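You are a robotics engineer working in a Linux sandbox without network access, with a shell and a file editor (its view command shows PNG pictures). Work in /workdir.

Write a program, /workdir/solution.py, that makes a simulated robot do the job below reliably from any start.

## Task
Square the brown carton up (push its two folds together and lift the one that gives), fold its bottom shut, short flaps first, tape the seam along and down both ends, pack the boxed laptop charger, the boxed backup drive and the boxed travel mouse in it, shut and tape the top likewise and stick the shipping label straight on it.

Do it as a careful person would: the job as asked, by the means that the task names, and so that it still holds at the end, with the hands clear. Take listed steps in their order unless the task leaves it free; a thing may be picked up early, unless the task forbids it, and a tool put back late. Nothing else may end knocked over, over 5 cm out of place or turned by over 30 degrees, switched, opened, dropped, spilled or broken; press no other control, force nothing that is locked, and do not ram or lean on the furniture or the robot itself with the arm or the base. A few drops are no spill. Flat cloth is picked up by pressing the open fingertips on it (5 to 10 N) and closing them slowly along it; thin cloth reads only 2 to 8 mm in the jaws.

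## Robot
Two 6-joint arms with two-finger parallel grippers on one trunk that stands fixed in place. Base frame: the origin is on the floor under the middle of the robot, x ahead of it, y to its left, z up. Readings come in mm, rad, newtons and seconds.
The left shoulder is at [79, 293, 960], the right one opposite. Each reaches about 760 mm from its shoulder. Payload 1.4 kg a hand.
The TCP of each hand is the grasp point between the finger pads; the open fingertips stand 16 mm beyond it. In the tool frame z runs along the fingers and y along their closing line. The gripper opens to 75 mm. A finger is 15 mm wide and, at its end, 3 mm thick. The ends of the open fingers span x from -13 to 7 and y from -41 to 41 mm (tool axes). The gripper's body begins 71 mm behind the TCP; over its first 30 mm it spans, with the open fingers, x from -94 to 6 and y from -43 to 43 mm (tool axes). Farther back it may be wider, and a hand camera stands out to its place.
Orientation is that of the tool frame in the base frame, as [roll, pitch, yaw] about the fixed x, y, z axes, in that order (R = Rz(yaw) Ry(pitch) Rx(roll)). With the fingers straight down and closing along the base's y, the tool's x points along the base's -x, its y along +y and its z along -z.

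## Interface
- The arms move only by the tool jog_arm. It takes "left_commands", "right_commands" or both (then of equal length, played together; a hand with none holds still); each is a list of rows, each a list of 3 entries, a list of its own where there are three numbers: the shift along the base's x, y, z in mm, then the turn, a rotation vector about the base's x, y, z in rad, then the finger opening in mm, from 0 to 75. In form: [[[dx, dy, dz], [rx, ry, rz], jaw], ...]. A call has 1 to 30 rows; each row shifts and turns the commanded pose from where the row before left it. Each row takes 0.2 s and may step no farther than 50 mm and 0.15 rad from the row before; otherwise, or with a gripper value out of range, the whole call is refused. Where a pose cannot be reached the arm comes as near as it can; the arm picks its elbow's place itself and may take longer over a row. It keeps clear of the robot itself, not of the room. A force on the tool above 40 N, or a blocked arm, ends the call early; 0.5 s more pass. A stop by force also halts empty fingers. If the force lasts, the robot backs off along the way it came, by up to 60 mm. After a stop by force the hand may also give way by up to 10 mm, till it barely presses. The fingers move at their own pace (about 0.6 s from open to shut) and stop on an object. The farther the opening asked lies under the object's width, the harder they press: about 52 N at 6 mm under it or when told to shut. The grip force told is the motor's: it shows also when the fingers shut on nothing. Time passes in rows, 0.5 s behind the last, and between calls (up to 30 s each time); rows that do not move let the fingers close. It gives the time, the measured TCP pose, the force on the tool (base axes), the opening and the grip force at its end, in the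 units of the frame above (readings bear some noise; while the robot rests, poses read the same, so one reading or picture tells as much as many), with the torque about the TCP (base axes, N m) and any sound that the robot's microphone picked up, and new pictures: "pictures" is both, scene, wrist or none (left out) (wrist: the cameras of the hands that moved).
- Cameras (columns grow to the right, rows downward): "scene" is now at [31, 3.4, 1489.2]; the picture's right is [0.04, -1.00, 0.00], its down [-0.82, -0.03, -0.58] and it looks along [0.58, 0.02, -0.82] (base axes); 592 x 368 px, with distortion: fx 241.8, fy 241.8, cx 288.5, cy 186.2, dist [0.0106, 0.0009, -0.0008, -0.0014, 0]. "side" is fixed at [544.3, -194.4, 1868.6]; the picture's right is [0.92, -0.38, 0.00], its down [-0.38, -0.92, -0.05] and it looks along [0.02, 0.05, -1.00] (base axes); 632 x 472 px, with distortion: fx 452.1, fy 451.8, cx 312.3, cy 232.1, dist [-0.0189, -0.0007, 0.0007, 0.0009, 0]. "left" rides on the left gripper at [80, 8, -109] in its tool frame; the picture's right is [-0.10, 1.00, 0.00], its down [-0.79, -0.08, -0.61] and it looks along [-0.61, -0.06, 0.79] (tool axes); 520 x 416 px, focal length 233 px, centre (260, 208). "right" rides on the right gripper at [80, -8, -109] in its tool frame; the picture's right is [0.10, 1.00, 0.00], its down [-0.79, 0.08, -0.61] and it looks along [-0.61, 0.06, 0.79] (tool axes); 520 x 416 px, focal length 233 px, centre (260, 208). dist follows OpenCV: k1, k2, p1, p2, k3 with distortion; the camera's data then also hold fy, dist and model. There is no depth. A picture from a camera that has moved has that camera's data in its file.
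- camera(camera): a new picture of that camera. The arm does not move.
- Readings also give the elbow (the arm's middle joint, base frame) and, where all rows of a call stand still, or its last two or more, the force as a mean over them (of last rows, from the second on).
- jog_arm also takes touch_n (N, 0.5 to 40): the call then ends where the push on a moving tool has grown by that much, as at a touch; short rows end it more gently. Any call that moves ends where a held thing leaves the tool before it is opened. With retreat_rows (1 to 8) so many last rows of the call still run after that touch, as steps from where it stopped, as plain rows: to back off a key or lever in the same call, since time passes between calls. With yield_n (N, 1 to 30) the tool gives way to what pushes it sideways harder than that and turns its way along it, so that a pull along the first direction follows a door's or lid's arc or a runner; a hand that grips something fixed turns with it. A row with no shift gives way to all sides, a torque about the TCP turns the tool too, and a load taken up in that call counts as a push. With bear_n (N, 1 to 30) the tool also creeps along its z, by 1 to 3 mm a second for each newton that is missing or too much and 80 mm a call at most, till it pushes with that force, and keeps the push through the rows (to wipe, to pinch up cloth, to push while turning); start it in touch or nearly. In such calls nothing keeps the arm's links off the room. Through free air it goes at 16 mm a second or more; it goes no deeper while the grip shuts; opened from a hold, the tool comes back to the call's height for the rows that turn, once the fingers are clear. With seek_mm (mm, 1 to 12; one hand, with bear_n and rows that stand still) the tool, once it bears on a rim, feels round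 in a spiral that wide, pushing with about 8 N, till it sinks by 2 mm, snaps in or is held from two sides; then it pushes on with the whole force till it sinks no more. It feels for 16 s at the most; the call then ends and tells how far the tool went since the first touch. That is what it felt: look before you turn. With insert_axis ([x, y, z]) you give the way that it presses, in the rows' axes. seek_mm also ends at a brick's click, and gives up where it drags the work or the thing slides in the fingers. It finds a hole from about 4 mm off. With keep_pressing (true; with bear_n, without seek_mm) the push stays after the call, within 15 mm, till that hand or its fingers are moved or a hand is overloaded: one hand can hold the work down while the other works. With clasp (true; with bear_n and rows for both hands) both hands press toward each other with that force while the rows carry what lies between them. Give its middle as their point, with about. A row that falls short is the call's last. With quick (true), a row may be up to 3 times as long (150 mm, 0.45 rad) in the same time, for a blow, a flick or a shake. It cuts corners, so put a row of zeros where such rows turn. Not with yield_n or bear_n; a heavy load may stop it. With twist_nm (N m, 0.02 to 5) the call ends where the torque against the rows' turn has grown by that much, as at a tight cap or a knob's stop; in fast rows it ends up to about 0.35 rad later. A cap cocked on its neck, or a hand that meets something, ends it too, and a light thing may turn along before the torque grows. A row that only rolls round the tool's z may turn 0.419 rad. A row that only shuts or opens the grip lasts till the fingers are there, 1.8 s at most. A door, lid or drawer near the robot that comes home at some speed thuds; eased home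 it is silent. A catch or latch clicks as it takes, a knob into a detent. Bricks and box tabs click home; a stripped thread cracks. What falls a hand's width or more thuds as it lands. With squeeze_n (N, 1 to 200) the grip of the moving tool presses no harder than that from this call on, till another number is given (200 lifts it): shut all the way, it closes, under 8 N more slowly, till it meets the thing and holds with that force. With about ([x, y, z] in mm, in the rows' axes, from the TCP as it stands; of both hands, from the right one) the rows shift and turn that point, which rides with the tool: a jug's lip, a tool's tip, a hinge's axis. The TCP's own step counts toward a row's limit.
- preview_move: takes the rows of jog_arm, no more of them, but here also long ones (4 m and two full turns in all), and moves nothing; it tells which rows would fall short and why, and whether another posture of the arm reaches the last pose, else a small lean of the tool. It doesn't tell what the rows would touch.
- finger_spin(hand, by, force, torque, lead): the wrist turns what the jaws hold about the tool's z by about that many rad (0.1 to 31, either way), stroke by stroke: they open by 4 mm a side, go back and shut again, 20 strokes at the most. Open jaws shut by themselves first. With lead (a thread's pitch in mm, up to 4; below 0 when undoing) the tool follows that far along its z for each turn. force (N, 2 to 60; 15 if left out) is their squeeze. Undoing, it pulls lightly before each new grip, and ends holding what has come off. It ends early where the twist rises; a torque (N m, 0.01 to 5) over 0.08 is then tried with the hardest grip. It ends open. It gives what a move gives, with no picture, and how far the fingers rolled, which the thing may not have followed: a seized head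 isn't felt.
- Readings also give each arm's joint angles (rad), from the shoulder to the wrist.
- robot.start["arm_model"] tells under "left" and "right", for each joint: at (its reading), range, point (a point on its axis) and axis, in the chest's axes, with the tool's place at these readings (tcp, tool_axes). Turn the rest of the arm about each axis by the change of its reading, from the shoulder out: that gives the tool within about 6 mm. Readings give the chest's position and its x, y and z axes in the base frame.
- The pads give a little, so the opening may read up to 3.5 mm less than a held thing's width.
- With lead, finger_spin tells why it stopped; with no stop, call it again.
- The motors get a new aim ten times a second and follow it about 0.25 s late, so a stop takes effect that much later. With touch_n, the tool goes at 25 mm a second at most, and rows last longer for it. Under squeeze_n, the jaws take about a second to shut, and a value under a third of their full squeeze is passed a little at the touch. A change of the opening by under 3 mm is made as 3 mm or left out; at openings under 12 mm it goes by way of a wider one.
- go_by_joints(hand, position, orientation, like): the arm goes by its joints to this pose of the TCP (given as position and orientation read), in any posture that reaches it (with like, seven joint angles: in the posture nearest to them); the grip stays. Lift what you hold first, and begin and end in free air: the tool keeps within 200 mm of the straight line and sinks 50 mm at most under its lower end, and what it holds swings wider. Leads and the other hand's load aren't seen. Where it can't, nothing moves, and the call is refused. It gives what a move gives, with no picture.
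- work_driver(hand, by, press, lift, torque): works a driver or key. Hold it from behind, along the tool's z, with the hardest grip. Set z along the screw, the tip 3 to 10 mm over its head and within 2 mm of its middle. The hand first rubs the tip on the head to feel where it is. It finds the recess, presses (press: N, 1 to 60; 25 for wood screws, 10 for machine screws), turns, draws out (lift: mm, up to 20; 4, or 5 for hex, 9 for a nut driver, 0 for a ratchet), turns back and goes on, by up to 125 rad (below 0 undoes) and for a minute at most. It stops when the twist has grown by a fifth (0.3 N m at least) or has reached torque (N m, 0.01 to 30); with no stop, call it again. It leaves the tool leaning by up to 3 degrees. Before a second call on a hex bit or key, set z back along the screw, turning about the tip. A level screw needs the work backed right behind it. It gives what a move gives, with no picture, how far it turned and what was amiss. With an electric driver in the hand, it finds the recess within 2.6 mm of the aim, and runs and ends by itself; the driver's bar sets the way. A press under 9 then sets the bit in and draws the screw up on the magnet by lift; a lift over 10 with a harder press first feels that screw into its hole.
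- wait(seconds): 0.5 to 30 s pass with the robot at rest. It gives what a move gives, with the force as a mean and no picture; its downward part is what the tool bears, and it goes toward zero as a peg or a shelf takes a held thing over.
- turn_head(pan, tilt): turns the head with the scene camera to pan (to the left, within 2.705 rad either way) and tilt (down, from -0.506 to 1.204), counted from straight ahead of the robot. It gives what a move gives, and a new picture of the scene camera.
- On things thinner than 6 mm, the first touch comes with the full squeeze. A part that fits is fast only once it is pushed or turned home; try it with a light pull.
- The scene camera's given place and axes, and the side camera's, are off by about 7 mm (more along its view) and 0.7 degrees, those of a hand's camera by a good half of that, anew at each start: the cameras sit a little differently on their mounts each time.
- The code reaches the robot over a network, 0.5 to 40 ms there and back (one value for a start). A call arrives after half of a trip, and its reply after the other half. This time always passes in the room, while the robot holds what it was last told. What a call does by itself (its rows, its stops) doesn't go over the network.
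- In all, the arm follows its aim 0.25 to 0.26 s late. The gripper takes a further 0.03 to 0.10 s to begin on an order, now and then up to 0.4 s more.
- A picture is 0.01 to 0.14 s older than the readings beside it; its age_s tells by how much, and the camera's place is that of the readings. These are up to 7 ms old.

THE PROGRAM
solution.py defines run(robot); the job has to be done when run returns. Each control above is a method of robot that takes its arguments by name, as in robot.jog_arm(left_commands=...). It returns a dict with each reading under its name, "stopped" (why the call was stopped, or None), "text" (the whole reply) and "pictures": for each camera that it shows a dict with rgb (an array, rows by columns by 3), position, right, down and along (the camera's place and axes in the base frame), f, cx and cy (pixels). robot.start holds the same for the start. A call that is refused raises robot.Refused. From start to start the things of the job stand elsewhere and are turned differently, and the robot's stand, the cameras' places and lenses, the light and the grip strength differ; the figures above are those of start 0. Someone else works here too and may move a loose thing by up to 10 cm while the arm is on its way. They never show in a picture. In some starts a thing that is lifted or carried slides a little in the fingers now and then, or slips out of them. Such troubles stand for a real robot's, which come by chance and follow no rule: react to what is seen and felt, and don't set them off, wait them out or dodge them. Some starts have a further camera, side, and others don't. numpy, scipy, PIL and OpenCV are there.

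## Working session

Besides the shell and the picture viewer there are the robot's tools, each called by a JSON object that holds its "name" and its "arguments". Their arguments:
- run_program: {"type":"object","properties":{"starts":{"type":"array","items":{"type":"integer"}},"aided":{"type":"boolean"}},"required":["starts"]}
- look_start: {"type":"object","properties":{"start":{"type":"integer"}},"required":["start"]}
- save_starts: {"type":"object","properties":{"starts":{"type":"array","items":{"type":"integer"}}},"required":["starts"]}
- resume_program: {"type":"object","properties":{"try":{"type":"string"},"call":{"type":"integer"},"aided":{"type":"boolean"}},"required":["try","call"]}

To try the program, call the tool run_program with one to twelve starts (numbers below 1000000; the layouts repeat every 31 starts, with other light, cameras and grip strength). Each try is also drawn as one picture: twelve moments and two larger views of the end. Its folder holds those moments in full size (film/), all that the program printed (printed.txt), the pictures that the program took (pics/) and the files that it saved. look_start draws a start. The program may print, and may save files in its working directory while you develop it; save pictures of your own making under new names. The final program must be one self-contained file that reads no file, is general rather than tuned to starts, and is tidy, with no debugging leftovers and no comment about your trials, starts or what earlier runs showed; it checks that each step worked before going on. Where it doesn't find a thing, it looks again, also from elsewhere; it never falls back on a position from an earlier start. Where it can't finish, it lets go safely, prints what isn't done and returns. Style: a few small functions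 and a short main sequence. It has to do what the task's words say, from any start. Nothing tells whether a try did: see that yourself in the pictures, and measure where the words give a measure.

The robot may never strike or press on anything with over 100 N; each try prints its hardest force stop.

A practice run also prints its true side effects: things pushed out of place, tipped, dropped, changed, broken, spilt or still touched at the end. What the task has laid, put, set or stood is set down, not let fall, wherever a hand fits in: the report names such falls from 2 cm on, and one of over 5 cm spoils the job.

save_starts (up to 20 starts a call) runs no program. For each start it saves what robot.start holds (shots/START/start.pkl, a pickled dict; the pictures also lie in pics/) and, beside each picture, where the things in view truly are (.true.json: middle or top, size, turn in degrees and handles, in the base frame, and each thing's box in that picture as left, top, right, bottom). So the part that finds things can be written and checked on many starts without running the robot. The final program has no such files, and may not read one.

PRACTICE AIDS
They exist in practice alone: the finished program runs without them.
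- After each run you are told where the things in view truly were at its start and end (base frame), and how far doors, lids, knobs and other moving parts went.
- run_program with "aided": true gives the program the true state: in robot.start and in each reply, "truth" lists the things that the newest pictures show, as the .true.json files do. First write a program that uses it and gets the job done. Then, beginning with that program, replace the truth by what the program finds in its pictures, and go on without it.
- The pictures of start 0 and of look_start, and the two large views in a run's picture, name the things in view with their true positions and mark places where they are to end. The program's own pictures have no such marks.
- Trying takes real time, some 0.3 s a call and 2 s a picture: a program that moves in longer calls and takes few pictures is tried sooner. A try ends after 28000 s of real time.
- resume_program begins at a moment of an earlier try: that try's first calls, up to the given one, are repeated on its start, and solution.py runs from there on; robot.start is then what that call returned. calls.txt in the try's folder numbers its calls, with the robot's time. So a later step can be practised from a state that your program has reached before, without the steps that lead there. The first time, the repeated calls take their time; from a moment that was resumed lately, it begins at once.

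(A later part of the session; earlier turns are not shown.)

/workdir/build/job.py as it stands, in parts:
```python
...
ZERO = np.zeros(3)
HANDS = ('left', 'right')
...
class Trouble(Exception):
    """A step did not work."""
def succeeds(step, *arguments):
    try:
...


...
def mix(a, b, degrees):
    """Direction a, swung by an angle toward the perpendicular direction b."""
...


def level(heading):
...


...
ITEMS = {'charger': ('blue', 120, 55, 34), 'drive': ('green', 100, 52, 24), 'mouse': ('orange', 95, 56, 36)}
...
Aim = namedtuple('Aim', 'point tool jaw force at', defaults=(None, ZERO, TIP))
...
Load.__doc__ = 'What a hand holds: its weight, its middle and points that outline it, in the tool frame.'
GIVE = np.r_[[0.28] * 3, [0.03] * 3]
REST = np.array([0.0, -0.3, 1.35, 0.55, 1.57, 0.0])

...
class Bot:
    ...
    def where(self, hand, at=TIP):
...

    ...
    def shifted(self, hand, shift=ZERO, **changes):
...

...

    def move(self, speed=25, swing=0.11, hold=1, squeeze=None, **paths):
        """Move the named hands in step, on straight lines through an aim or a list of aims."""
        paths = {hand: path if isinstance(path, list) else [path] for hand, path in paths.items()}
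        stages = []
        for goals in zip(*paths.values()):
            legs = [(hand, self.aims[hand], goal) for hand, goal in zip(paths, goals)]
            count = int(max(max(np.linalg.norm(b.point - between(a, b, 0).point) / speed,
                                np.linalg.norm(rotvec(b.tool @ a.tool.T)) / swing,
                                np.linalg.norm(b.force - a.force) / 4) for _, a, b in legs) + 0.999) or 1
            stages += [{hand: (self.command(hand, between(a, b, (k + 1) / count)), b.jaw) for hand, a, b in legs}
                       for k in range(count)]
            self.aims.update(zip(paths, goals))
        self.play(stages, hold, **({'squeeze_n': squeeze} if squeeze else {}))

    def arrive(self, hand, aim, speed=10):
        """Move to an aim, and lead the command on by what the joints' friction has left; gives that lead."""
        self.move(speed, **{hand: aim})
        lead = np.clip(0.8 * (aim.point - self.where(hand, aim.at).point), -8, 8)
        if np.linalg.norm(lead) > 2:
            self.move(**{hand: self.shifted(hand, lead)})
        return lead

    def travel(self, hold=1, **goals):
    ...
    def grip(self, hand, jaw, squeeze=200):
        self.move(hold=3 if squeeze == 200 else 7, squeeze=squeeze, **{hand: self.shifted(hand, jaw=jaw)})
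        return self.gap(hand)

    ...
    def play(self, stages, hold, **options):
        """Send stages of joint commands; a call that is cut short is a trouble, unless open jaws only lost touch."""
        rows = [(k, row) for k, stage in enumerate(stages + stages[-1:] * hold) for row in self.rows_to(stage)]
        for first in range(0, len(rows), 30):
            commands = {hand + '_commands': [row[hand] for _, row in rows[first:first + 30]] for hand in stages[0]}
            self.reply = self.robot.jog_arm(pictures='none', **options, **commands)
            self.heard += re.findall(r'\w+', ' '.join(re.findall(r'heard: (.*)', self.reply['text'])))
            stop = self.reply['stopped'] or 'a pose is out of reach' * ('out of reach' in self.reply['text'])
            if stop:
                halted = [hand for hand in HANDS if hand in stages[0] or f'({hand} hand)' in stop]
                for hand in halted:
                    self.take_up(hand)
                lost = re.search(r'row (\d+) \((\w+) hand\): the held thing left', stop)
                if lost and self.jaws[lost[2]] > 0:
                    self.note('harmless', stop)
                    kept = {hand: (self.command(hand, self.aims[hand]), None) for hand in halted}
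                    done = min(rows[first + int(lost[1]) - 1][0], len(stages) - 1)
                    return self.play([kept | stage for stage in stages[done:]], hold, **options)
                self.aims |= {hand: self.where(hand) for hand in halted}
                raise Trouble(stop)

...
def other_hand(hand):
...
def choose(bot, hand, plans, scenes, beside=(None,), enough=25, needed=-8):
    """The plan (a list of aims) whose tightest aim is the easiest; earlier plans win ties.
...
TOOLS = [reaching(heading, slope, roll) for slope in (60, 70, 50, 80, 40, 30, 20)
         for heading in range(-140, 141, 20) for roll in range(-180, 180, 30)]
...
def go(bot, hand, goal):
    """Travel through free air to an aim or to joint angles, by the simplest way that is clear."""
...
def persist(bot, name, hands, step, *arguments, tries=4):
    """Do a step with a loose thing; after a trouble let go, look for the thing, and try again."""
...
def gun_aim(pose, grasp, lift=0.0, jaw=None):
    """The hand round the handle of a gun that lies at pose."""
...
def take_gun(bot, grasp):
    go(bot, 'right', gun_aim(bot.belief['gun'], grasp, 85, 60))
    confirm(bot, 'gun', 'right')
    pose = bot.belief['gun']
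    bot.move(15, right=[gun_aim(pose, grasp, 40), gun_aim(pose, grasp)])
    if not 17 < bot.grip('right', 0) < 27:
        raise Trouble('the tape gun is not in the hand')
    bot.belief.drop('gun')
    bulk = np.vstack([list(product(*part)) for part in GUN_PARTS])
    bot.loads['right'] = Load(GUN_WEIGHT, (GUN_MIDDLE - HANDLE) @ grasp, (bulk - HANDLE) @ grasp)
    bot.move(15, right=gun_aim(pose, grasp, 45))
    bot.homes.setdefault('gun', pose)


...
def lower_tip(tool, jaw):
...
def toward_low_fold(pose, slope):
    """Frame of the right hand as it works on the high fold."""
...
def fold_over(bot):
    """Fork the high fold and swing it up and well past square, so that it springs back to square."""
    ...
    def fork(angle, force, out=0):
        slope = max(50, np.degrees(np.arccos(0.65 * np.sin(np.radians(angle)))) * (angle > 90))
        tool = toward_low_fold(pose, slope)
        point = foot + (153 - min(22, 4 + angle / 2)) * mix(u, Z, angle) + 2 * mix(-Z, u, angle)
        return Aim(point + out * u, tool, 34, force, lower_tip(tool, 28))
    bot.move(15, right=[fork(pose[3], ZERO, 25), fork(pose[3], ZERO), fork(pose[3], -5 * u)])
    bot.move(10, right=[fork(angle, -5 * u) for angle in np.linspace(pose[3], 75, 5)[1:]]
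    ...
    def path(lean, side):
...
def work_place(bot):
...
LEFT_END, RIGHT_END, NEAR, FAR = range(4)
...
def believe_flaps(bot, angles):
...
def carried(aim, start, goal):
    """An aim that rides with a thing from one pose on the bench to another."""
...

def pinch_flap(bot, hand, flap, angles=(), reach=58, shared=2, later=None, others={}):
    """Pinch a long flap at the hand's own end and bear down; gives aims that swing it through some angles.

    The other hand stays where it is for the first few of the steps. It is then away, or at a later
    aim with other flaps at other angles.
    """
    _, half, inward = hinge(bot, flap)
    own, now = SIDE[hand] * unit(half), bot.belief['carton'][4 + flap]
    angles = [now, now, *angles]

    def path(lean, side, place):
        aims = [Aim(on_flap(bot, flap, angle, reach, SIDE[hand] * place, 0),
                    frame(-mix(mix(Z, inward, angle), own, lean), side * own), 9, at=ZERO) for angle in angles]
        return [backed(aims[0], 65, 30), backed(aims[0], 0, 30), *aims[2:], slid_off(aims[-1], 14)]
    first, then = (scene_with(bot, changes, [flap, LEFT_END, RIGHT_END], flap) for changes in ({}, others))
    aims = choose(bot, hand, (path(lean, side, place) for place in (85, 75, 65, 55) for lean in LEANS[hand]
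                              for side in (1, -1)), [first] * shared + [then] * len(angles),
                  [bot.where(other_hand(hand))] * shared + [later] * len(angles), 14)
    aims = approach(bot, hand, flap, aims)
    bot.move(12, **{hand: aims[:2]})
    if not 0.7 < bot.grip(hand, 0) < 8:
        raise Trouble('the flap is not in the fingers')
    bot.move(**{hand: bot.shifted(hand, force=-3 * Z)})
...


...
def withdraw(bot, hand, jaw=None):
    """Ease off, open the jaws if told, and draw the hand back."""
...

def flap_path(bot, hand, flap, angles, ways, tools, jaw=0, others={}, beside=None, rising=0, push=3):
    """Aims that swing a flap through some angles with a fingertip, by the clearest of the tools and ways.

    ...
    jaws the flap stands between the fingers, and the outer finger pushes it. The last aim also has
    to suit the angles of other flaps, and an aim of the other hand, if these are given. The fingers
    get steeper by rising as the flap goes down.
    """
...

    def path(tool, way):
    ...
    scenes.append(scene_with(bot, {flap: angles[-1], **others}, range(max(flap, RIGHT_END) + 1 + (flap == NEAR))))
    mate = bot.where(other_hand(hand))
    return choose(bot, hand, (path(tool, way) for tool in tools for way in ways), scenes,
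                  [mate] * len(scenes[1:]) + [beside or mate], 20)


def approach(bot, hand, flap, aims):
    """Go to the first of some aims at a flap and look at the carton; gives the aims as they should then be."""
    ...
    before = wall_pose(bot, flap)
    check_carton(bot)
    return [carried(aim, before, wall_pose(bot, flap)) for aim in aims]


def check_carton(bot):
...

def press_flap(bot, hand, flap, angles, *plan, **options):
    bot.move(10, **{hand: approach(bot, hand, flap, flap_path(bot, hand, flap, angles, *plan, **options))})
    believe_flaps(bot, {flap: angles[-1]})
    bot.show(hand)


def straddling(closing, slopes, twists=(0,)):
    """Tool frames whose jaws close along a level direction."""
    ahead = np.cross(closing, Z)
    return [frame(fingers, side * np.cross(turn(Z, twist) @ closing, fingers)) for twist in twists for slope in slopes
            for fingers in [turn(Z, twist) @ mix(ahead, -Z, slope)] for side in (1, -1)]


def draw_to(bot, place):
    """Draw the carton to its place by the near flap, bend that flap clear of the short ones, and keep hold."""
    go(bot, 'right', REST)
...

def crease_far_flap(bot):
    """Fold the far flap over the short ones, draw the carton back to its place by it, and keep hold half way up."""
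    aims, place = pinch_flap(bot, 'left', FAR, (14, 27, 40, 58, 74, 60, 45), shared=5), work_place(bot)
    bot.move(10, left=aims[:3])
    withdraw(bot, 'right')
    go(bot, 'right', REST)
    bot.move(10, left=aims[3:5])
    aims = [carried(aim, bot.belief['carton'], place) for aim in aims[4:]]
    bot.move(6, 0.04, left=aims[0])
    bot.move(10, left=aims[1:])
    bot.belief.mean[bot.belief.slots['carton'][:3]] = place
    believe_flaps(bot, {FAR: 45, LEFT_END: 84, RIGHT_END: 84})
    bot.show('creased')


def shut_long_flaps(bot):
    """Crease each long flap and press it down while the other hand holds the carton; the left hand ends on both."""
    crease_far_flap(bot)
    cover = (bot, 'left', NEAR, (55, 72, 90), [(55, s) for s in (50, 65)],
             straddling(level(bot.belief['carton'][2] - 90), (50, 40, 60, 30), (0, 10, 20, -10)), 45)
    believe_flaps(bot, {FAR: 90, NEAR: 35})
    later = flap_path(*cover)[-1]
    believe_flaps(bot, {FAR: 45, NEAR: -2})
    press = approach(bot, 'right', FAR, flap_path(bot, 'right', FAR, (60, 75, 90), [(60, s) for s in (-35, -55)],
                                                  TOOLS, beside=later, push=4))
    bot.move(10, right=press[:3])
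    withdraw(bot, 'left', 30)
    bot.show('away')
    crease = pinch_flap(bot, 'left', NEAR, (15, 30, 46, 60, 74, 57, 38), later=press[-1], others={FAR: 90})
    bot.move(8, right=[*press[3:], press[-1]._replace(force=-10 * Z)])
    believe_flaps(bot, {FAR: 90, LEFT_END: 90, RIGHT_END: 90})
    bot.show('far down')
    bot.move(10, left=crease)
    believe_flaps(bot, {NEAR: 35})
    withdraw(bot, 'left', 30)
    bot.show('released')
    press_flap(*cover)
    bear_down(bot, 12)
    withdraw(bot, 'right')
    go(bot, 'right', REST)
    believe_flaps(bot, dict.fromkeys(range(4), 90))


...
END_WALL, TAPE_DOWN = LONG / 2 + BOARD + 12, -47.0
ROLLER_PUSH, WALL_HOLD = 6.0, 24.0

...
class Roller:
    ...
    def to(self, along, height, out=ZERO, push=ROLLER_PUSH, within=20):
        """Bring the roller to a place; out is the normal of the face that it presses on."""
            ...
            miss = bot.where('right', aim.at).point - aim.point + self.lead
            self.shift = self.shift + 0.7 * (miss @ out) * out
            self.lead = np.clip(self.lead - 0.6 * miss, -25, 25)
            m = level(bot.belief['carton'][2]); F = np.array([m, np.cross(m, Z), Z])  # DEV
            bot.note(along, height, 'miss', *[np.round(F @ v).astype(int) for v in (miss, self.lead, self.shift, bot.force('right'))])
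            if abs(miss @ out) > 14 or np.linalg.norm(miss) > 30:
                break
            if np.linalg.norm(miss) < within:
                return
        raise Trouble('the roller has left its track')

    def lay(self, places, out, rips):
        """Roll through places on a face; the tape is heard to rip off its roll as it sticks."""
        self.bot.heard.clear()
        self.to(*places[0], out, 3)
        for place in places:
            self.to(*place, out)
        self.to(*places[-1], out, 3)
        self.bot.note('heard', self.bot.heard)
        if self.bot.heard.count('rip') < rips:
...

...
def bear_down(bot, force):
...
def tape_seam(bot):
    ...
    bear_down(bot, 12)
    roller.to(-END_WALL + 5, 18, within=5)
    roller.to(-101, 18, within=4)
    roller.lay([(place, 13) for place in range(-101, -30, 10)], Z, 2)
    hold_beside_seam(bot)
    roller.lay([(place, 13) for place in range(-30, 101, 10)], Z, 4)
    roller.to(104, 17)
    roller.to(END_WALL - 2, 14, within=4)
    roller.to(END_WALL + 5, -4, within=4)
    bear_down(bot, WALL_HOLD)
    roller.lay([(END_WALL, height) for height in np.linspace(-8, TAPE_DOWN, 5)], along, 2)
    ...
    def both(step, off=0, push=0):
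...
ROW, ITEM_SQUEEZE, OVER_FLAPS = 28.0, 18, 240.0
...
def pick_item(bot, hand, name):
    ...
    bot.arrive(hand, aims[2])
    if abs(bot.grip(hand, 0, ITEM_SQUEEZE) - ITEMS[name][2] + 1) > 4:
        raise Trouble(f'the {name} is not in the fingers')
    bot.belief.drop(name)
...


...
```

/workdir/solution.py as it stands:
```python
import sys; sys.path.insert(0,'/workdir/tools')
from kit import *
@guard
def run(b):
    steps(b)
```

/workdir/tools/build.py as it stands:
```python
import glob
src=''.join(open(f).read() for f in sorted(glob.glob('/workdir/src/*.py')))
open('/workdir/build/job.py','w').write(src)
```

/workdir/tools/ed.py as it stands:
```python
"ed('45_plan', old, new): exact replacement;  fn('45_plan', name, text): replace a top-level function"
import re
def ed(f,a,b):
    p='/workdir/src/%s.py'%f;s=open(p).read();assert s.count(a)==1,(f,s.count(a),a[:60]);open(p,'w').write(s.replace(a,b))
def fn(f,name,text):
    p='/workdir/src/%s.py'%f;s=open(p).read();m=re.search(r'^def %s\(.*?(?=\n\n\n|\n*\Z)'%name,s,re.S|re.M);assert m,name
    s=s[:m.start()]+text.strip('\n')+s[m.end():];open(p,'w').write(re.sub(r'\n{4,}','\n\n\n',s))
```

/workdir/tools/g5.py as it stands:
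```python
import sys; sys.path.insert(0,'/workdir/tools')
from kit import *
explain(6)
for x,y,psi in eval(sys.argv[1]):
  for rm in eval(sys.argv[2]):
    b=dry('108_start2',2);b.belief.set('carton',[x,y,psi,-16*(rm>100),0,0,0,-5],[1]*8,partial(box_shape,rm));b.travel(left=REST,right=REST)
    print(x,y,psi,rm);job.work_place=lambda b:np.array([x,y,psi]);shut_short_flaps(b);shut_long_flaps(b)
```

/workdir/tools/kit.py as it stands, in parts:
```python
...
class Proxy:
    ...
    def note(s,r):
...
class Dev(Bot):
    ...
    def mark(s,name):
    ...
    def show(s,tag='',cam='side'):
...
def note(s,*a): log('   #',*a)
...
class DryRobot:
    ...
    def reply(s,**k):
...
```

```bash
cd /workdir && for s in 5 3; do sed -n '/> done 4/,/heard/p' runs/110_start$s/log.txt | sed -E 's/ +/ /g; s/\[ /[/g' | grep -E "done|fit|# -|bear" | cut -c1-110; done; for d in runs/110_*; do echo -n "$(basename $d | cut -c10-): "; grep -E "# (-120.5 -8.0|-31 13|90 13|120.5 -47.0)" $d/log.txt | sed -E 's/ +/ /g; s/\[ /[/g' | awk '{k=$2; a[k]=$0; if(k!=p&&p!="")print a[p]; p=k} END{print a[p]}' | sed -E 's/ # ([-0-9.]+) [-0-9.]+ miss \[[^]]*\] \[[^]]*\] (\[[^]]*\]).*/\1\2/' | tr '\n' ' '; echo; done
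```

```text
 > done 4 [408 -217 861] yaw -48.0 tilt 90 bbf=90.3 fbf=90.3 ftf=1.9 lbf=90.0 lw=88.0 rbf=90.0 
 # fit confirm gun 0.68 [422.9 -607.6 31.7] 
bear_down:1690 465 l [402 -132 906] e [-4 2 -3] [0 0 0] F [1 0 23] g44 
 # -126.5 -47.0 miss [4 1 -7] [-2 -1 4] [0 0 0] [-3 1 -3]
 # -126.5 -47.0 miss [-4 4 1] [0 -3 3] [0 0 0] [2 -2 -5]
 # -126.5 -47.0 miss [3 1 -3] [-2 -3 5] [0 0 0] [-3 2 -4]
 # -120.5 -47.0 miss [6 -2 0] [-3 -2 5] [4 0 0] [-5 2 -3]
 # -120.5 -47.0 miss [5 -1 1] [-3 -2 4] [7 0 0] [-9 0 -4]
 # -120.5 -37.25 miss [5 1 -2] [-3 -2 6] [11 0 0] [-6 0 -4]
 # -120.5 -27.5 miss [4 2 -2] [-2 -3 7] [14 0 0] [-7 0 -5]
 # -120.5 -17.75 miss [2 1 2] [-1 -4 6] [15 0 0] [-6 1 -5]
 # -120.5 -8.0 miss [2 0 -1] [-1 -4 7] [17 0 0] [-6 0 -5]
 # -120.5 -8.0 miss [-7 1 -3] [4 -4 9] [12 0 0] [-6 2 -4]
 > done 4 [384 -225 861] yaw -55.0 tilt 90 bbf=90.3 fbf=90.3 ftf=1.8 lbf=90.0 lw=90.0 rbf=90.0 
 # fit confirm gun 0.82 [423.3 -611.9 31.4] 
bear_down:1690 502 l [392 -142 905] e [-1 -1 -4] [0 0 0] F [0 -1 25] g45 
 # -126.5 -47.0 miss [-2 1 -3] [1 -1 2] [0 0 0] [-3 1 -3]
 # -120.5 -47.0 miss [1 0 0] [0 0 2] [0 0 0] [-6 1 -3]
 # -120.5 -47.0 miss [2 -1 2] [-1 0 1] [2 0 0] [-5 0 -5]
 # -120.5 -37.25 miss [1 1 3] [-1 0 -1] [3 0 0] [-4 -2 -5]
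 # -120.5 -27.5 miss [1 2 2] [0 -2 -2] [3 0 0] [-4 -2 -6]
 # -120.5 -17.75 miss [2 1 -1] [-1 -2 -2] [4 0 0] [-4 0 -6]
 # -120.5 -8.0 miss [1 0 1] [-1 -3 -2] [5 0 0] [-4 0 -5]
 # -120.5 -8.0 miss [-3 1 1] [2 -3 -3] [3 0 0] [-5 -1 -3]
0:  
10: -120.5[5 0 0] -31[5 0 -3] 90[5 0 -4] 120.5[-2 0 -5] -120.5[3 0 0] -31[3 0 -1] 90[3 0 -2] 120.5[2 0 -3] 
11: -120.5[4 0 0] -31[4 0 -1] 90[4 0 -2] 120.5[1 0 -3] -120.5[2 0 0] -31[2 0 -2] 90[2 0 -4] 120.5[1 0 -4] 
17:  
19: -120.5[6 0 0] -31[6 0 -3] 90[6 0 -3] 120.5[-4 0 -3] -120.5[3 0 0] -31[3 0 -1] 90[3 0 -3] 120.5[-1 0 -3] 
3: -120.5[3 0 0] -31[3 0 -8] 90[3 0 -4] 
30: -120.5[6 0 0] -31[6 0 -3] 90[6 0 -5] 120.5[-3 0 -5] -120.5[3 0 0] -31[3 0 0] 90[3 0 -4] 120.5[2 0 -4] 
5: -120.5[12 0 0] -31[12 0 -5] 90[12 0 -7] 
6: -120.5[6 0 0] -31[6 0 -3] 90[6 0 -4] 120.5[-1 0 -4] -120.5[3 0 0] -31[3 0 -4] 90[3 0 -4] 120.5[0 0 -5] 
9: -120.5[3 0 0] -31[3 0 -2] 90[3 0 -3] 120.5[-1 0 -4] -120.5[3 0 0] -31[3 0 -4] 90[3 0 -4] 120.5[2 0 -4] 
```

```bash
cd /workdir && tools/sol <<'EOF'
persist(b, 'gun', ['right'], park_gun)
persist(b, 'carton', HANDS, open_fold, cycle((22, 25, 28)), tries=6)
b.mark('cracked');b.show('cracked')
old=b.move
def slow(*a,**k):
    if isinstance(k.get('right'),list):
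        for aim in k['right']:
            old(*a,right=aim);b.show('step')
    else: old(*a,**k)
b.move=slow
fold_over(b)
EOF
grep -h -B7 -A1 "RETRY.*\(not in the fingers\|moved\)" runs/110_start{9,30,11}/log.txt | sed -E 's/ +/ /g; s/\[ /[/g' | grep -E "confirm|RETRY|pick_item|arrive" | cut -c1-120;  grep -h -A14 "RETRY.*\(not in the fingers\|moved\)" runs/110_start{9,30,11}/log.txt | grep "# find" | cut -c1-100
```

```text
 # confirm charger 0.81 [411.9 81.8 81.3] [410. 80. 84.]
 # fit confirm charger 0.73 [411.3 81.4 81.1] 
pick_item:1838 721 l [407 81 812] e [-5 0 3] [0 0 0] F [0 0 1] g71 
arrive:680 723 l [408 81 786] e [-3 0 9] [-1 1 0] F [-3 2 16] g70 
arrive:683 724 l [409 80 786] e [-5 -1 16] [-1 1 0] F [-6 5 28] g70 
pick_item:1840 731 l [430 75 786] e [16 -6 17] [-2 -4 0] F [-1 4 23] g16 
 # RETRY charger the charger is not in the fingers
 # confirm drive 0.81 [467.7 133.3 74.3] [465. 130. 72.]
 # fit confirm drive 0.52 [467.1 132.9 74. ] 
pick_item:1838 724 l [463 138 800] e [-2 1 2] [0 0 0] F [0 -1 0] g75 
arrive:680 726 l [469 134 770] e [2 1 3] [0 0 -1] F [-1 0 1] g75 
arrive:683 726 l [467 132 768] e [2 0 3] [0 0 -1] F [0 0 1] g75 
pick_item:1840 730 l [467 132 767] e [1 0 2] [0 0 0] F [0 0 0] g55 
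 # RETRY drive the drive is not in the fingers
 # confirm mouse 0.7 [360. 60. 120.] [360. 65. 120.]
 # fit confirm mouse 0.65 [359.8 61.5 120. ] 
pick_item:1838 951 r [357 61 815] e [-3 -1 4] [0 0 0] F [0 0 0] g72 
arrive:680 952 r [360 62 784] e [0 0 5] [0 0 0] F [0 0 1] g72 
arrive:683 953 r [359 62 779] e [-1 1 4] [0 0 0] F [1 0 2] g72 
pick_item:1840 960 r [361 61 777] e [1 -1 2] [0 0 0] F [-1 -1 0] g0 
 # RETRY mouse the mouse is not in the fingers
 # confirm charger 0.73 [400. 60. 135.] [380. 85. 132.]
 # RETRY charger the charger has been moved
   # find charger [445.  35.  78.] 0.76
   # find drive [470. 130.  78.] 0.56
   # find mouse [340. 135. 114.] 0.6
   # find charger [380.  80. 132.] 0.77
```

{"name": "resume_program", "arguments": {"try": "110_start17", "call": 42, "aided": true}}

```text
start 17: the program ran to its end; ended at 256 s after 107 calls; force stops 0; side effects: none; picture: runs/111_start17/film.png
truly, at the start (base frame, mm): boxed laptop charger middle [420.0, 90.0, 757.0], turned -90.0 degrees; brown carton inside top [460.0, -198.0, 818.0], turned -72.0 degrees; boxed backup drive middle [534.0, 77.0, 752.0], turned -148.0 degrees; boxed travel mouse middle [430.0, 212.0, 758.0], turned -159.0 degrees; shipping label middle [651.0, 66.0, 815.0], turned -92.0 degrees; brown carton left bottom flap middle [412.0, -182.0, 748.0], turned to 0.0 degrees (shut 90.0, open 0.0); brown carton front bottom flap middle [418.0, -212.0, 742.0], turned to 0.0 degrees (shut 90.0, open 0.0); brown carton left wall middle [488.0, -157.0, 748.0], turned to 2.0 degrees (shut 90.0, open 0.0); brown carton back bottom flap middle [465.0, -354.0, 751.0], turned to 0.0 degrees (shut 90.0, open 0.0); brown carton back wall middle [545.0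, -328.0, 751.0], turned to 178.0 degrees (shut 90.0, open 0.0); brown carton left top flap middle [564.0, -132.0, 748.0], turned to 0.0 degrees (shut 90.0, open 0.0); brown carton front top flap middle [577.0, -159.0, 742.0], turned to 0.0 degrees (shut 90.0, open 0.0); brown carton back top flap middle [624.0, -302.0, 751.0], turned to 0.0 degrees (shut 90.0, open 0.0)
truly, at the end (base frame, mm): brown carton middle [465.0, -158.0, 742.0], turned -91.0 degrees; boxed laptop charger middle [420.0, 90.0, 757.0], turned -90.0 degrees; boxed backup drive middle [534.0, 77.0, 752.0], turned -148.0 degrees; boxed travel mouse middle [430.0, 212.0, 758.0], turned -159.0 degrees; shipping label middle [651.0, 66.0, 815.0], turned -92.0 degrees; brown carton back bottom flap middle [381.0, -176.0, 894.0], turned to 0.0 degrees (shut 90.0, open 0.0); brown carton back wall middle [465.0, -177.0, 894.0], turned to 97.4 degrees (shut 90.0, open 0.0); brown carton right bottom flap middle [383.0, -273.0, 818.0], turned to -0.0 degrees (shut 90.0, open 0.0); brown carton left bottom flap middle [387.0, -59.0, 818.0], turned to 0.0 degrees (shut 90.0, open 0.0); brown carton left wall middle [467.0, -61.0, 818.0], turned to 82.6 degrees (shut 90.0, open 0.0); brown carton back top flap middle [549.0, -179.0, 894.0], turned to 0.5 degrees (shut 90.0, open 0.0); brown carton right wall middle [463.0, -274.0, 818.0], turned to 82.6 degrees (shut 90.0, open 0.0); brown carton left top flap middle [547.0, -62.0, 818.0], turned to 0.0 degrees (shut 90.0, open 0.0); brown carton right top flap middle [543.0, -276.0, 818.0], turned to -0.1 degrees (shut 90.0, open 0.0); brown carton front bottom flap middle [382.0, -156.0, 742.0], turned to 0.0 degrees (shut 90.0, open 0.0); label feeder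 middle [676.0, 65.0, 777.0], turned -92.0 degrees
truly, parts that move: brown carton left bottom flap turns from 90 (shut) to 0 (open) degrees: 0 at the start, 0 to 0 on the way, 0 at the end; brown carton front bottom flap turns from 90 (shut) to 0 (open) degrees: 0 at the start, 0 to 0 on the way, 0 at the end; brown carton left wall turns from 90 (shut) to 0 (open) degrees: 2 at the start, 2 to 135 on the way, 82.6 at the end; brown carton back bottom flap turns from 90 (shut) to 0 (open) degrees: 0 at the start, 0 to 0 on the way, 0 at the end; brown carton back wall turns from 90 (shut) to 0 (open) degrees: 178 at the start, 45 to 178 on the way, 97.4 at the end; brown carton left top flap turns from 90 (shut) to 0 (open) degrees: 0 at the start, 0 to 0 on the way, 0 at the end; brown carton front top flap turns from 90 (shut) to 0 (open) degrees: 0 at the start, 0 to 1.2 on the way, 1.2 at the end; brown carton back top flap turns from 90 (shut) to 0 (open) degrees: 0 at the start, 0 to 0.5 on the way, 0.5 at the end
```

```bash
cd /workdir && sed -n '/MARK cracked/,$p' runs/111_start17/log.txt | sed -E 's/ +/ /g; s/\[ /[/g; s/ tilt [0-9]+//; s/^slow:[0-9]+//' | awk '/^ > step/{printf "%s\n",$0;next}{printf "%s ", $0; if($0 !~ /^ [0-9]+ r/) print ""}' | cut -c1-150 | head -30; grep -A25 "RETRY charger" runs/110_start9/log.txt | sed -E 's/ +/ /g; s/\[ /[/g' | cut -c1-100 | head -8
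```

```text
MARK cracked call 101 t 208.2 
 > cracked [457 -139 742] yaw -90.0 lw=12.8  
 210 r [448 -411 774] e [-2 -1 1] [-1 1 0] F [-1 1 1] g34   > step [457 -139 742] yaw -90.0 lw=12.8 
 211 r [450 -390 768] e [-1 -5 -4] [-1 0 1] F [1 -2 0] g34   > step [458 -139 742] yaw -90.0 lw=13.5 
 212 r [451 -378 774] e [0 7 2] [2 0 0] F [2 -2 -1] g34   > step [458 -139 742] yaw -90.0 lw=19.3 
 213 r [451 -360 806] e [0 6 0] [2 0 0] F [1 -4 1] g34   > step [458 -139 742] yaw -90.0 lw=33.3 
 216 r [453 -334 838] e [1 7 5] [2 -1 0] F [-2 -3 0] g35   > step [459 -139 745] yaw -90.0 lw=46.1 
 217 r [459 -323 859] e [5 -10 4] [0 -3 1] F [-2 -20 10] g33   > step [460 -139 751] yaw -89.0 lw=48.7 
 219 r [461 -288 871] e [6 -7 1] [-1 -3 2] F [1 -14 7] g39   > step [460 -140 746] yaw -89.0 lw=69.1 
 ? stopped in row 4 (right hand): the held thing left the tool; the commanded pose is now the measured one 
 # harmless stopped in row 4 (right hand): the held thing left the tool; the commanded pose is now the measured one 
 222 r [452 -243 872] e [-4 4 -3] [1 1 1] F [0 -2 5] g33   222 r [452 -243 872] e [-4 4 -3] [1 1 1] F [0 -2 5] g33   > step [459 -140 743] yaw -90.0 l
 223 l [456 -32 754] e [0 6 10] [0 1 1] F [1 1 -1] g0  
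 225 l [458 30 860] e [0 -2 16] [-2 2 1] F [0 0 -1] g0  
go:887 229 l [438 297 1360] e [-2 -2 23] [-2 1 -2] F [0 0 -1] g0  
 # ANCHOR left [-1.8 -2.5 22.7] 
 231 r [453 -214 865] e [-5 0 -5] [1 1 1] F [2 1 7] g33   > step [459 -140 742] yaw -90.0 lw=108.5 
 233 r [453 -185 853] e [-6 -3 -5] [-1 1 1] F [-1 0 4] g32   > step [459 -140 742] yaw -90.0 lw=122.9 
 234 r [452 -166 839] e [-7 -3 -7] [-1 1 1] F [-3 0 3] g32   > step [459 -140 742] yaw -90.0 lw=133.2 
 235 r [453 -147 834] e [-7 2 2] [2 1 1] F [-2 -5 15] g32   > step [462 -127 742] yaw -90.0 lw=135.0 
 > over [462 -127 742] yaw -90.0 lw=135.0  
 236 r [455 -178 841] e [-4 -6 -11] [-3 1 0] F [3 1 0] g32   > step [464 -151 742] yaw -91.0 lw=131.8 
 238 r [457 -209 856] e [0 -6 -11] [-3 1 0] F [2 0 0] g32   > step [465 -158 742] yaw -91.0 lw=120.2 
 239 r [457 -239 868] e [1 -3 -7] [-2 0 0] F [-1 1 3] g32   > step [465 -158 742] yaw -91.0 lw=107.2 
 241 r [458 -255 873] e [2 -3 -2] [-1 0 0] F [-2 1 1] g35   > step [465 -158 742] yaw -91.0 lw=97.6 
 242 r [453 -313 919] e [0 -1 0] [-1 0 0] F [-2 1 0] g35  go:887 244 l [439 297 1335] e [0 -3 -3] [0 1 0] F [0 0 0] g0  
go:887 248 r [441 -298 1329] e [1 2 -8] [0 1 0] F [1 -1 2] g35  
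 # ease left 25 (-73, 55, 0) 
go:887 252 l [421 -5 1051] e [3 0 3] [0 -1 1] F [-2 2 -1] g75  
 # ease right 25 (47, 55, 0) 
 # RETRY charger the charger is not in the fingers
succeeds:30 732 l [425 80 769] e [-7 3 -1] [0 1 0] F [0 1 6] g31 
succeeds:30 734 l [426 79 836] e [-2 0 -4] [0 0 0] F [-1 1 -1] g31 
go:887 739 l [439 296 1333] e [-1 -3 -5] [-1 1 0] F [0 0 0] g31 
go:887 741 r [439 -300 1333] e [0 0 -4] [-1 1 0] F [0 0 0] g75 
 # ease left 25 (-57, 55, 0)
go:887 745 l [338 202 964] e [4 2 5] [0 -1 1] F [0 0 0] g75 
go:887 748 l [439 298 1331] e [-1 -1 -7] [1 1 0] F [0 0 0] g75 
```

```bash
cd /workdir && cat > /tmp/e6.py <<'EOF'
import sys; sys.path.insert(0,'/workdir/tools')
from ed import *
# a: both hands are reset by a stop
ed('40_arms',"""                halted = [hand for hand in HANDS if hand in stages[0] or f'({hand} hand)' in stop]
""","""                halted = HANDS if self.reply['stopped'] else stages[0]
""")
ed('40_arms',"def move(self, speed=25, swing=0.11, hold=1, squeeze=None, **paths):","def move(self, speed=25, swing=0.11, hold=1, options={}, **paths):")
ed('40_arms',"self.play(stages, hold, **({'squeeze_n': squeeze} if squeeze else {}))","self.play(stages, hold, **options)")
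ed('40_arms',"squeeze=squeeze, **{hand","options={'squeeze_n': squeeze}, **{hand")
ed('40_arms',"""        self.move(speed, **{hand: aim})
        lead = np.clip(0.8 * (aim.point - self.where(hand, aim.at).point), -8, 8)
        if np.linalg.norm(lead) > 2:
            self.move(**{hand: self.shifted(hand, lead)})
        return lead
""","""        self.move(speed, options=GENTLY, **{hand: aim})
        lead = np.clip(0.8 * (aim.point - self.where(hand, aim.at).point), -8, 8)
        if np.linalg.norm(lead) > 2:
            self.move(options=GENTLY, **{hand: self.shifted(hand, lead)})
        return lead

    def follow(self, hand, aims):
        \"\"\"Push through some aims, leading the command on where the hand lags sideways; gives its last miss.\"\"\"
        lead = ZERO
        for aim in aims:
            self.move(10, **{hand: aim._replace(point=aim.point + lead)})
            miss = self.where(hand, aim.at).point - aim.point
            lead = np.clip(lead - 0.6 * miss * [1, 1, 0], -12, 12)
        return miss
""")
ed('40_arms',"GIVE = np.r_[[0.28] * 3, [0.03] * 3]\n","GIVE, GENTLY = np.r_[[0.28] * 3, [0.03] * 3], {'touch_n': 14}\n")
# b: the fork opens as the fold widens
ed('62_square',"""        tool = toward_low_fold(pose, slope)
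        point = foot + (153 - min(22, 4 + angle / 2)) * mix(u, Z, angle) + 2 * mix(-Z, u, angle)
        return Aim(point + out * u, tool, 34, force, lower_tip(tool, 28))
""","""        tool, jaw = toward_low_fold(pose, slope), np.interp(angle, [30, 65], [34, 48])
        point = foot + (153 - min(29, 4 + angle / 2)) * mix(u, Z, angle) + 2 * mix(-Z, u, angle)
        return Aim(point + out * u, tool, jaw, force, lower_tip(tool, jaw - 6))
""")
# c: flaps
fn('64_flaps','press_flap','''
def press_flap(bot, hand, flap, angles, *plan, **options):
    """Swing a flap down with a fingertip; if the tip is held up on the way, draw back and begin anew."""
    for _ in range(3):
        aims = approach(bot, hand, flap, flap_path(bot, hand, flap, angles, *plan, **options))
        bot.move(10, **{hand: aims[:3]})
        miss = bot.follow(hand, aims[3:])
        bot.show(hand)
        if np.hypot(*miss[:2]) < 14 and miss[2] < 22:
            return believe_flaps(bot, {flap: angles[-1]})
        bot.note('RETRY press', flap, miss)
        withdraw(bot, hand)
        believe_flaps(bot, {flap: 33})
    raise Trouble('a flap does not go down')
''')
fn('64_flaps','crease_far_flap','''
def crease_far_flap(bot):
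    """Fold the far flap over the short ones and draw the carton to its place by it; half folded, it keeps them down."""
    aims, place = pinch_flap(bot, 'left', FAR, (14, 27, 40, 58, 74, 57, 40), shared=5), work_place(bot)
    bot.move(10, left=aims[:3])
    withdraw(bot, 'right')
    go(bot, 'right', REST)
    bot.move(10, left=aims[3:5])
    aims = [carried(aim, bot.belief['carton'], place) for aim in aims[4:]]
    bot.move(6, 0.04, left=aims[0])
    bot.move(10, left=aims[1:])
    bot.belief.mean[bot.belief.slots['carton'][:3]] = place
    believe_flaps(bot, {FAR: 33, LEFT_END: 83, RIGHT_END: 85})
    withdraw(bot, 'left', 30)
    bot.show('creased')
''')
fn('64_flaps','shut_long_flaps','''
def shut_long_flaps(bot):
    """Crease each long flap and press it down while the other hand holds the carton; the left hand ends on both."""
    crease_far_flap(bot)
    crease = pinch_flap(bot, 'left', NEAR, (15, 30, 46, 60, 74, 57, 38), others={FAR: 90})
    bear_down(bot, 9)
    cover = (bot, 'left', NEAR, (55, 72, 90), [(55, s) for s in (50, 65)],
             straddling(level(bot.belief['carton'][2] - 90), (50, 40, 60, 30), (0, 10, 20, -10)), 45)
    standing = bot.belief['carton'][6:]
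    believe_flaps(bot, {FAR: 90, NEAR: 33})
    later = [flap_path(*cover)[-1], crease[4]]
    believe_flaps(bot, dict(zip((NEAR, FAR), standing)))
    press_flap(bot, 'right', FAR, (46, 58, 69, 80, 90), [(62, s) for s in (-35, -55)], TOOLS, beside=later, push=5)
    bot.move(right=bot.shifted('right', force=-10 * Z))
    believe_flaps(bot, {LEFT_END: 90, RIGHT_END: 90})
    bot.show('far down')
    bot.move(10, left=crease)
    believe_flaps(bot, {NEAR: 33})
    withdraw(bot, 'left', 30)
    bot.show('released')
    press_flap(*cover)
    bear_down(bot, 12)
    withdraw(bot, 'right')
    go(bot, 'right', REST)
''')
ed('64_flaps',"shared=2, later=None, others={}):","shared=2, others={}):")
ed('64_flaps',"It is then away, or at a later\n    aim with other flaps at other angles.","It is then away, and other\n    flaps may be at other angles.")
ed('64_flaps',"* shared + [later] * len(angles), 14)","* shared + [None] * len(angles), 14)")
ed('64_flaps',"others={}, beside=None, rising=0","others={}, beside=(), rising=0")
ed('64_flaps',"and an aim of the other hand, if these are given.","and later aims of the other hand, if these are given.")
ed('64_flaps',"""    mate = bot.where(other_hand(hand))
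    return choose(bot, hand, (path(tool, way) for tool in tools for way in ways), scenes,
                  [mate] * len(scenes[1:]) + [beside or mate], 20)
""","""    paths = (aims + aims[-1:] * len(beside) for tool in tools for way in ways for aims in [path(tool, way)])
    return choose(bot, hand, paths, scenes + scenes[-1:] * len(beside),
                  [bot.where(other_hand(hand))] * len(steps) + list(beside), 20)[:len(steps)]
""")
# d: taping
ed('66_tape',"ROLLER_PUSH, WALL_HOLD = 6.0, 24.0","ROLLER_PUSH, WALL_HOLD = 6.0, 27.0")
ed('66_tape',"""            self.shift = self.shift + 0.7 * (miss @ out) * out
            self.lead = np.clip(self.lead - 0.6 * miss, -25, 25)
""","")
ed('66_tape',"""                break
            if np.linalg.norm(miss) < within:""","""                break
            self.shift = self.shift + 0.7 * (miss @ out) * out
            self.lead = np.clip(self.lead - 0.6 * miss, -25, 25)
            if np.linalg.norm(miss) < within:""")
ed('66_tape',"""        self.to(*places[0], out, 3)
        for place in places:
            self.to(*place, out)
        self.to(*places[-1], out, 3)
        self.bot.note""","""        for place, push in [(places[0], 3), *product(places, [ROLLER_PUSH]), (places[-1], 3)]:
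            self.to(*place, out, push)
        self.bot.note""")
ed('66_tape',"""    roller.to(-END_WALL + 5, 18, within=5)
""","""    check_carton(bot)
    roller.shift = ZERO
    roller.to(-END_WALL + 5, 18, within=5)
""")
ed('66_tape',"""    roller.lay([(place, 13) for place in range(-30, 101, 10)], Z, 4)
    roller.to(104, 17)
    roller.to(END_WALL - 2, 14, within=4)
    roller.to(END_WALL + 5, -4, within=4)
""","""    roller.lay([(place, 13) for place in range(-30, 91, 10)], Z, 4, ease_off=False)
    if all(succeeds(roller.to, 100, 13, Z, push) for push in (ROLLER_PUSH, 3)):
        roller.to(104, 17)
        roller.to(END_WALL - 2, 14, within=4)
    roller.to(END_WALL + 5, -4, within=4)
""")
ed('66_tape',"def lay(self, places, out, rips):","def lay(self, places, out, rips, ease_off=True):")
ed('66_tape',"*product(places, [ROLLER_PUSH]), (places[-1], 3)]:","*product(places, [ROLLER_PUSH])] + [(places[-1], 3)] * ease_off:")
# e: items
ed('70_pack',"""    if abs(bot.grip(hand, 0, ITEM_SQUEEZE) - ITEMS[name][2] + 1) > 4:
""","""    if not -5 < bot.grip(hand, 0, ITEM_SQUEEZE) - ITEMS[name][2] < 8:
""")
ed('60_gun',"""    bot.move(15, right=[gun_aim(pose, grasp, 40), gun_aim(pose, grasp)])
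""","""    bot.move(15, hold=0, right=gun_aim(pose, grasp, 40))
    bot.move(10, options=GENTLY, right=gun_aim(pose, grasp))
""")
EOF
python3 /tmp/e6.py; python3 tools/build.py;  python3 tools/g5.py "[(462,-170,132)]" "[167,94.5]" | tail -11; sed -n '/def pinch_flap/,/^def slid_off/p' build/job.py | head -8
```

```text
462 -170 132 94.5
   pinch_flap left (-39, 49, 12) []
   flap_path right (82, 72, 30) ['4:3 [  3  13 -27]~w-3', '5:2 [  3  18 -41]~w-3', '6:1 [  3  20 -71]~w-3']
   pinch_flap right (-33, 64, 16) []
   flap_path left (-48, 40, -90) []
   flap_path right (42, 70, 0) []
   pinch_flap left (-42, 28, 40) ['6:3 [  3 -13 -27]~w-7t']
   pinch_flap left (-68, 43, -42) ['6:2 [-23  13 -27]~w-1']
   flap_path left (-48, 50, 0) []
   flap_path right (-40, 80, 60) []
   flap_path left (-48, 40, 0) []
def pinch_flap(bot, hand, flap, angles=(), reach=58, shared=2, others={}):
    """Pinch a long flap at the hand's own end and bear down; gives aims that swing it through some angles.

    The other hand stays where it is for the first few of the steps. It is then away, and other
    flaps may be at other angles.
    """
    _, half, inward = hinge(bot, flap)
    own, now = SIDE[hand] * unit(half), bot.belief['carton'][4 + flap]
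```

```bash
cd /workdir && wc -l src/*.py && cat solution.py | head -40 && cat src/90_main.py && cat tools/sol tools/sm
```

```text
  151 src/10_base.py
  337 src/20_sight.py
   84 src/30_things.py
  183 src/40_arms.py
  153 src/45_plan.py
  162 src/50_survey.py
   67 src/60_gun.py
   79 src/61_slide.py
  158 src/62_square.py
  233 src/64_flaps.py
  137 src/66_tape.py
   65 src/68_turn.py
  109 src/70_pack.py
   97 src/72_label.py
   29 src/90_main.py
 2044 total
import sys; sys.path.insert(0,'/workdir/tools')
from kit import *
@guard
def run(b):
    persist(b, 'gun', ['right'], park_gun)
    persist(b, 'carton', HANDS, open_fold, cycle((22, 25, 28)), tries=6)
    b.mark('cracked');b.show('cracked')
    old=b.move
    def slow(*a,**k):
        if isinstance(k.get('right'),list):
            for aim in k['right']:
                old(*a,right=aim);b.show('step')
        else: old(*a,**k)
    b.move=slow
    fold_over(b)


# ---------------------------------------------------------------- the job

STEPS = [('find the things', survey),
         ('square the carton up', square_up),
         ('stand it bottom up', stand_tube),
         ('fold the short bottom flaps', shut_short_flaps),
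         ('fold the long bottom flaps', shut_long_flaps),
         ('tape the bottom', tape_seam),
         ('turn the carton over', turn_over),
         ('pack it', pack_all),
         ('fold the short top flaps', shut_short_flaps),
         ('fold the long top flaps', shut_long_flaps),
         ('tape the top', tape_seam),
         ('stick the label on', label_carton),
         ('put the tape gun back', lambda bot: persist(bot, 'gun', ['right'], return_gun))]


def run(robot):
    bot = Bot(robot)
    for done, (_, step) in enumerate(STEPS):
        try:
            step(bot)
        except Trouble as trouble:
            for hand in HANDS:
                succeeds(let_go, bot, hand)
            print(f'Stopped: {trouble}. Not done:', ', '.join(words for words, _ in STEPS[done:]))
            return
#!/bin/bash
# tools/sol < body  -> solution.py
cd /workdir; { echo "import sys; sys.path.insert(0,'/workdir/tools')"; echo "from kit import *"; echo "@guard"; echo "def run(b):"; sed 's/^/    /'; } > solution.py; python3 tools/build.py; python3 -m py_compile solution.py build/job.py
#!/bin/bash
# summary of a batch: tools/sm 107 [regex]
for d in /workdir/runs/$1_*; do echo "== $(basename $d) $(grep MARK $d/log.txt | tail -1 | cut -c6-)"; grep -E "${2:-FAILED|RETRY|TROUBLE}" $d/log.txt | sed -E 's/ +/ /g; s/\[ /[/g; s/\.0([], ])/\1/g' | cut -c1-${3:-230}; done
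```

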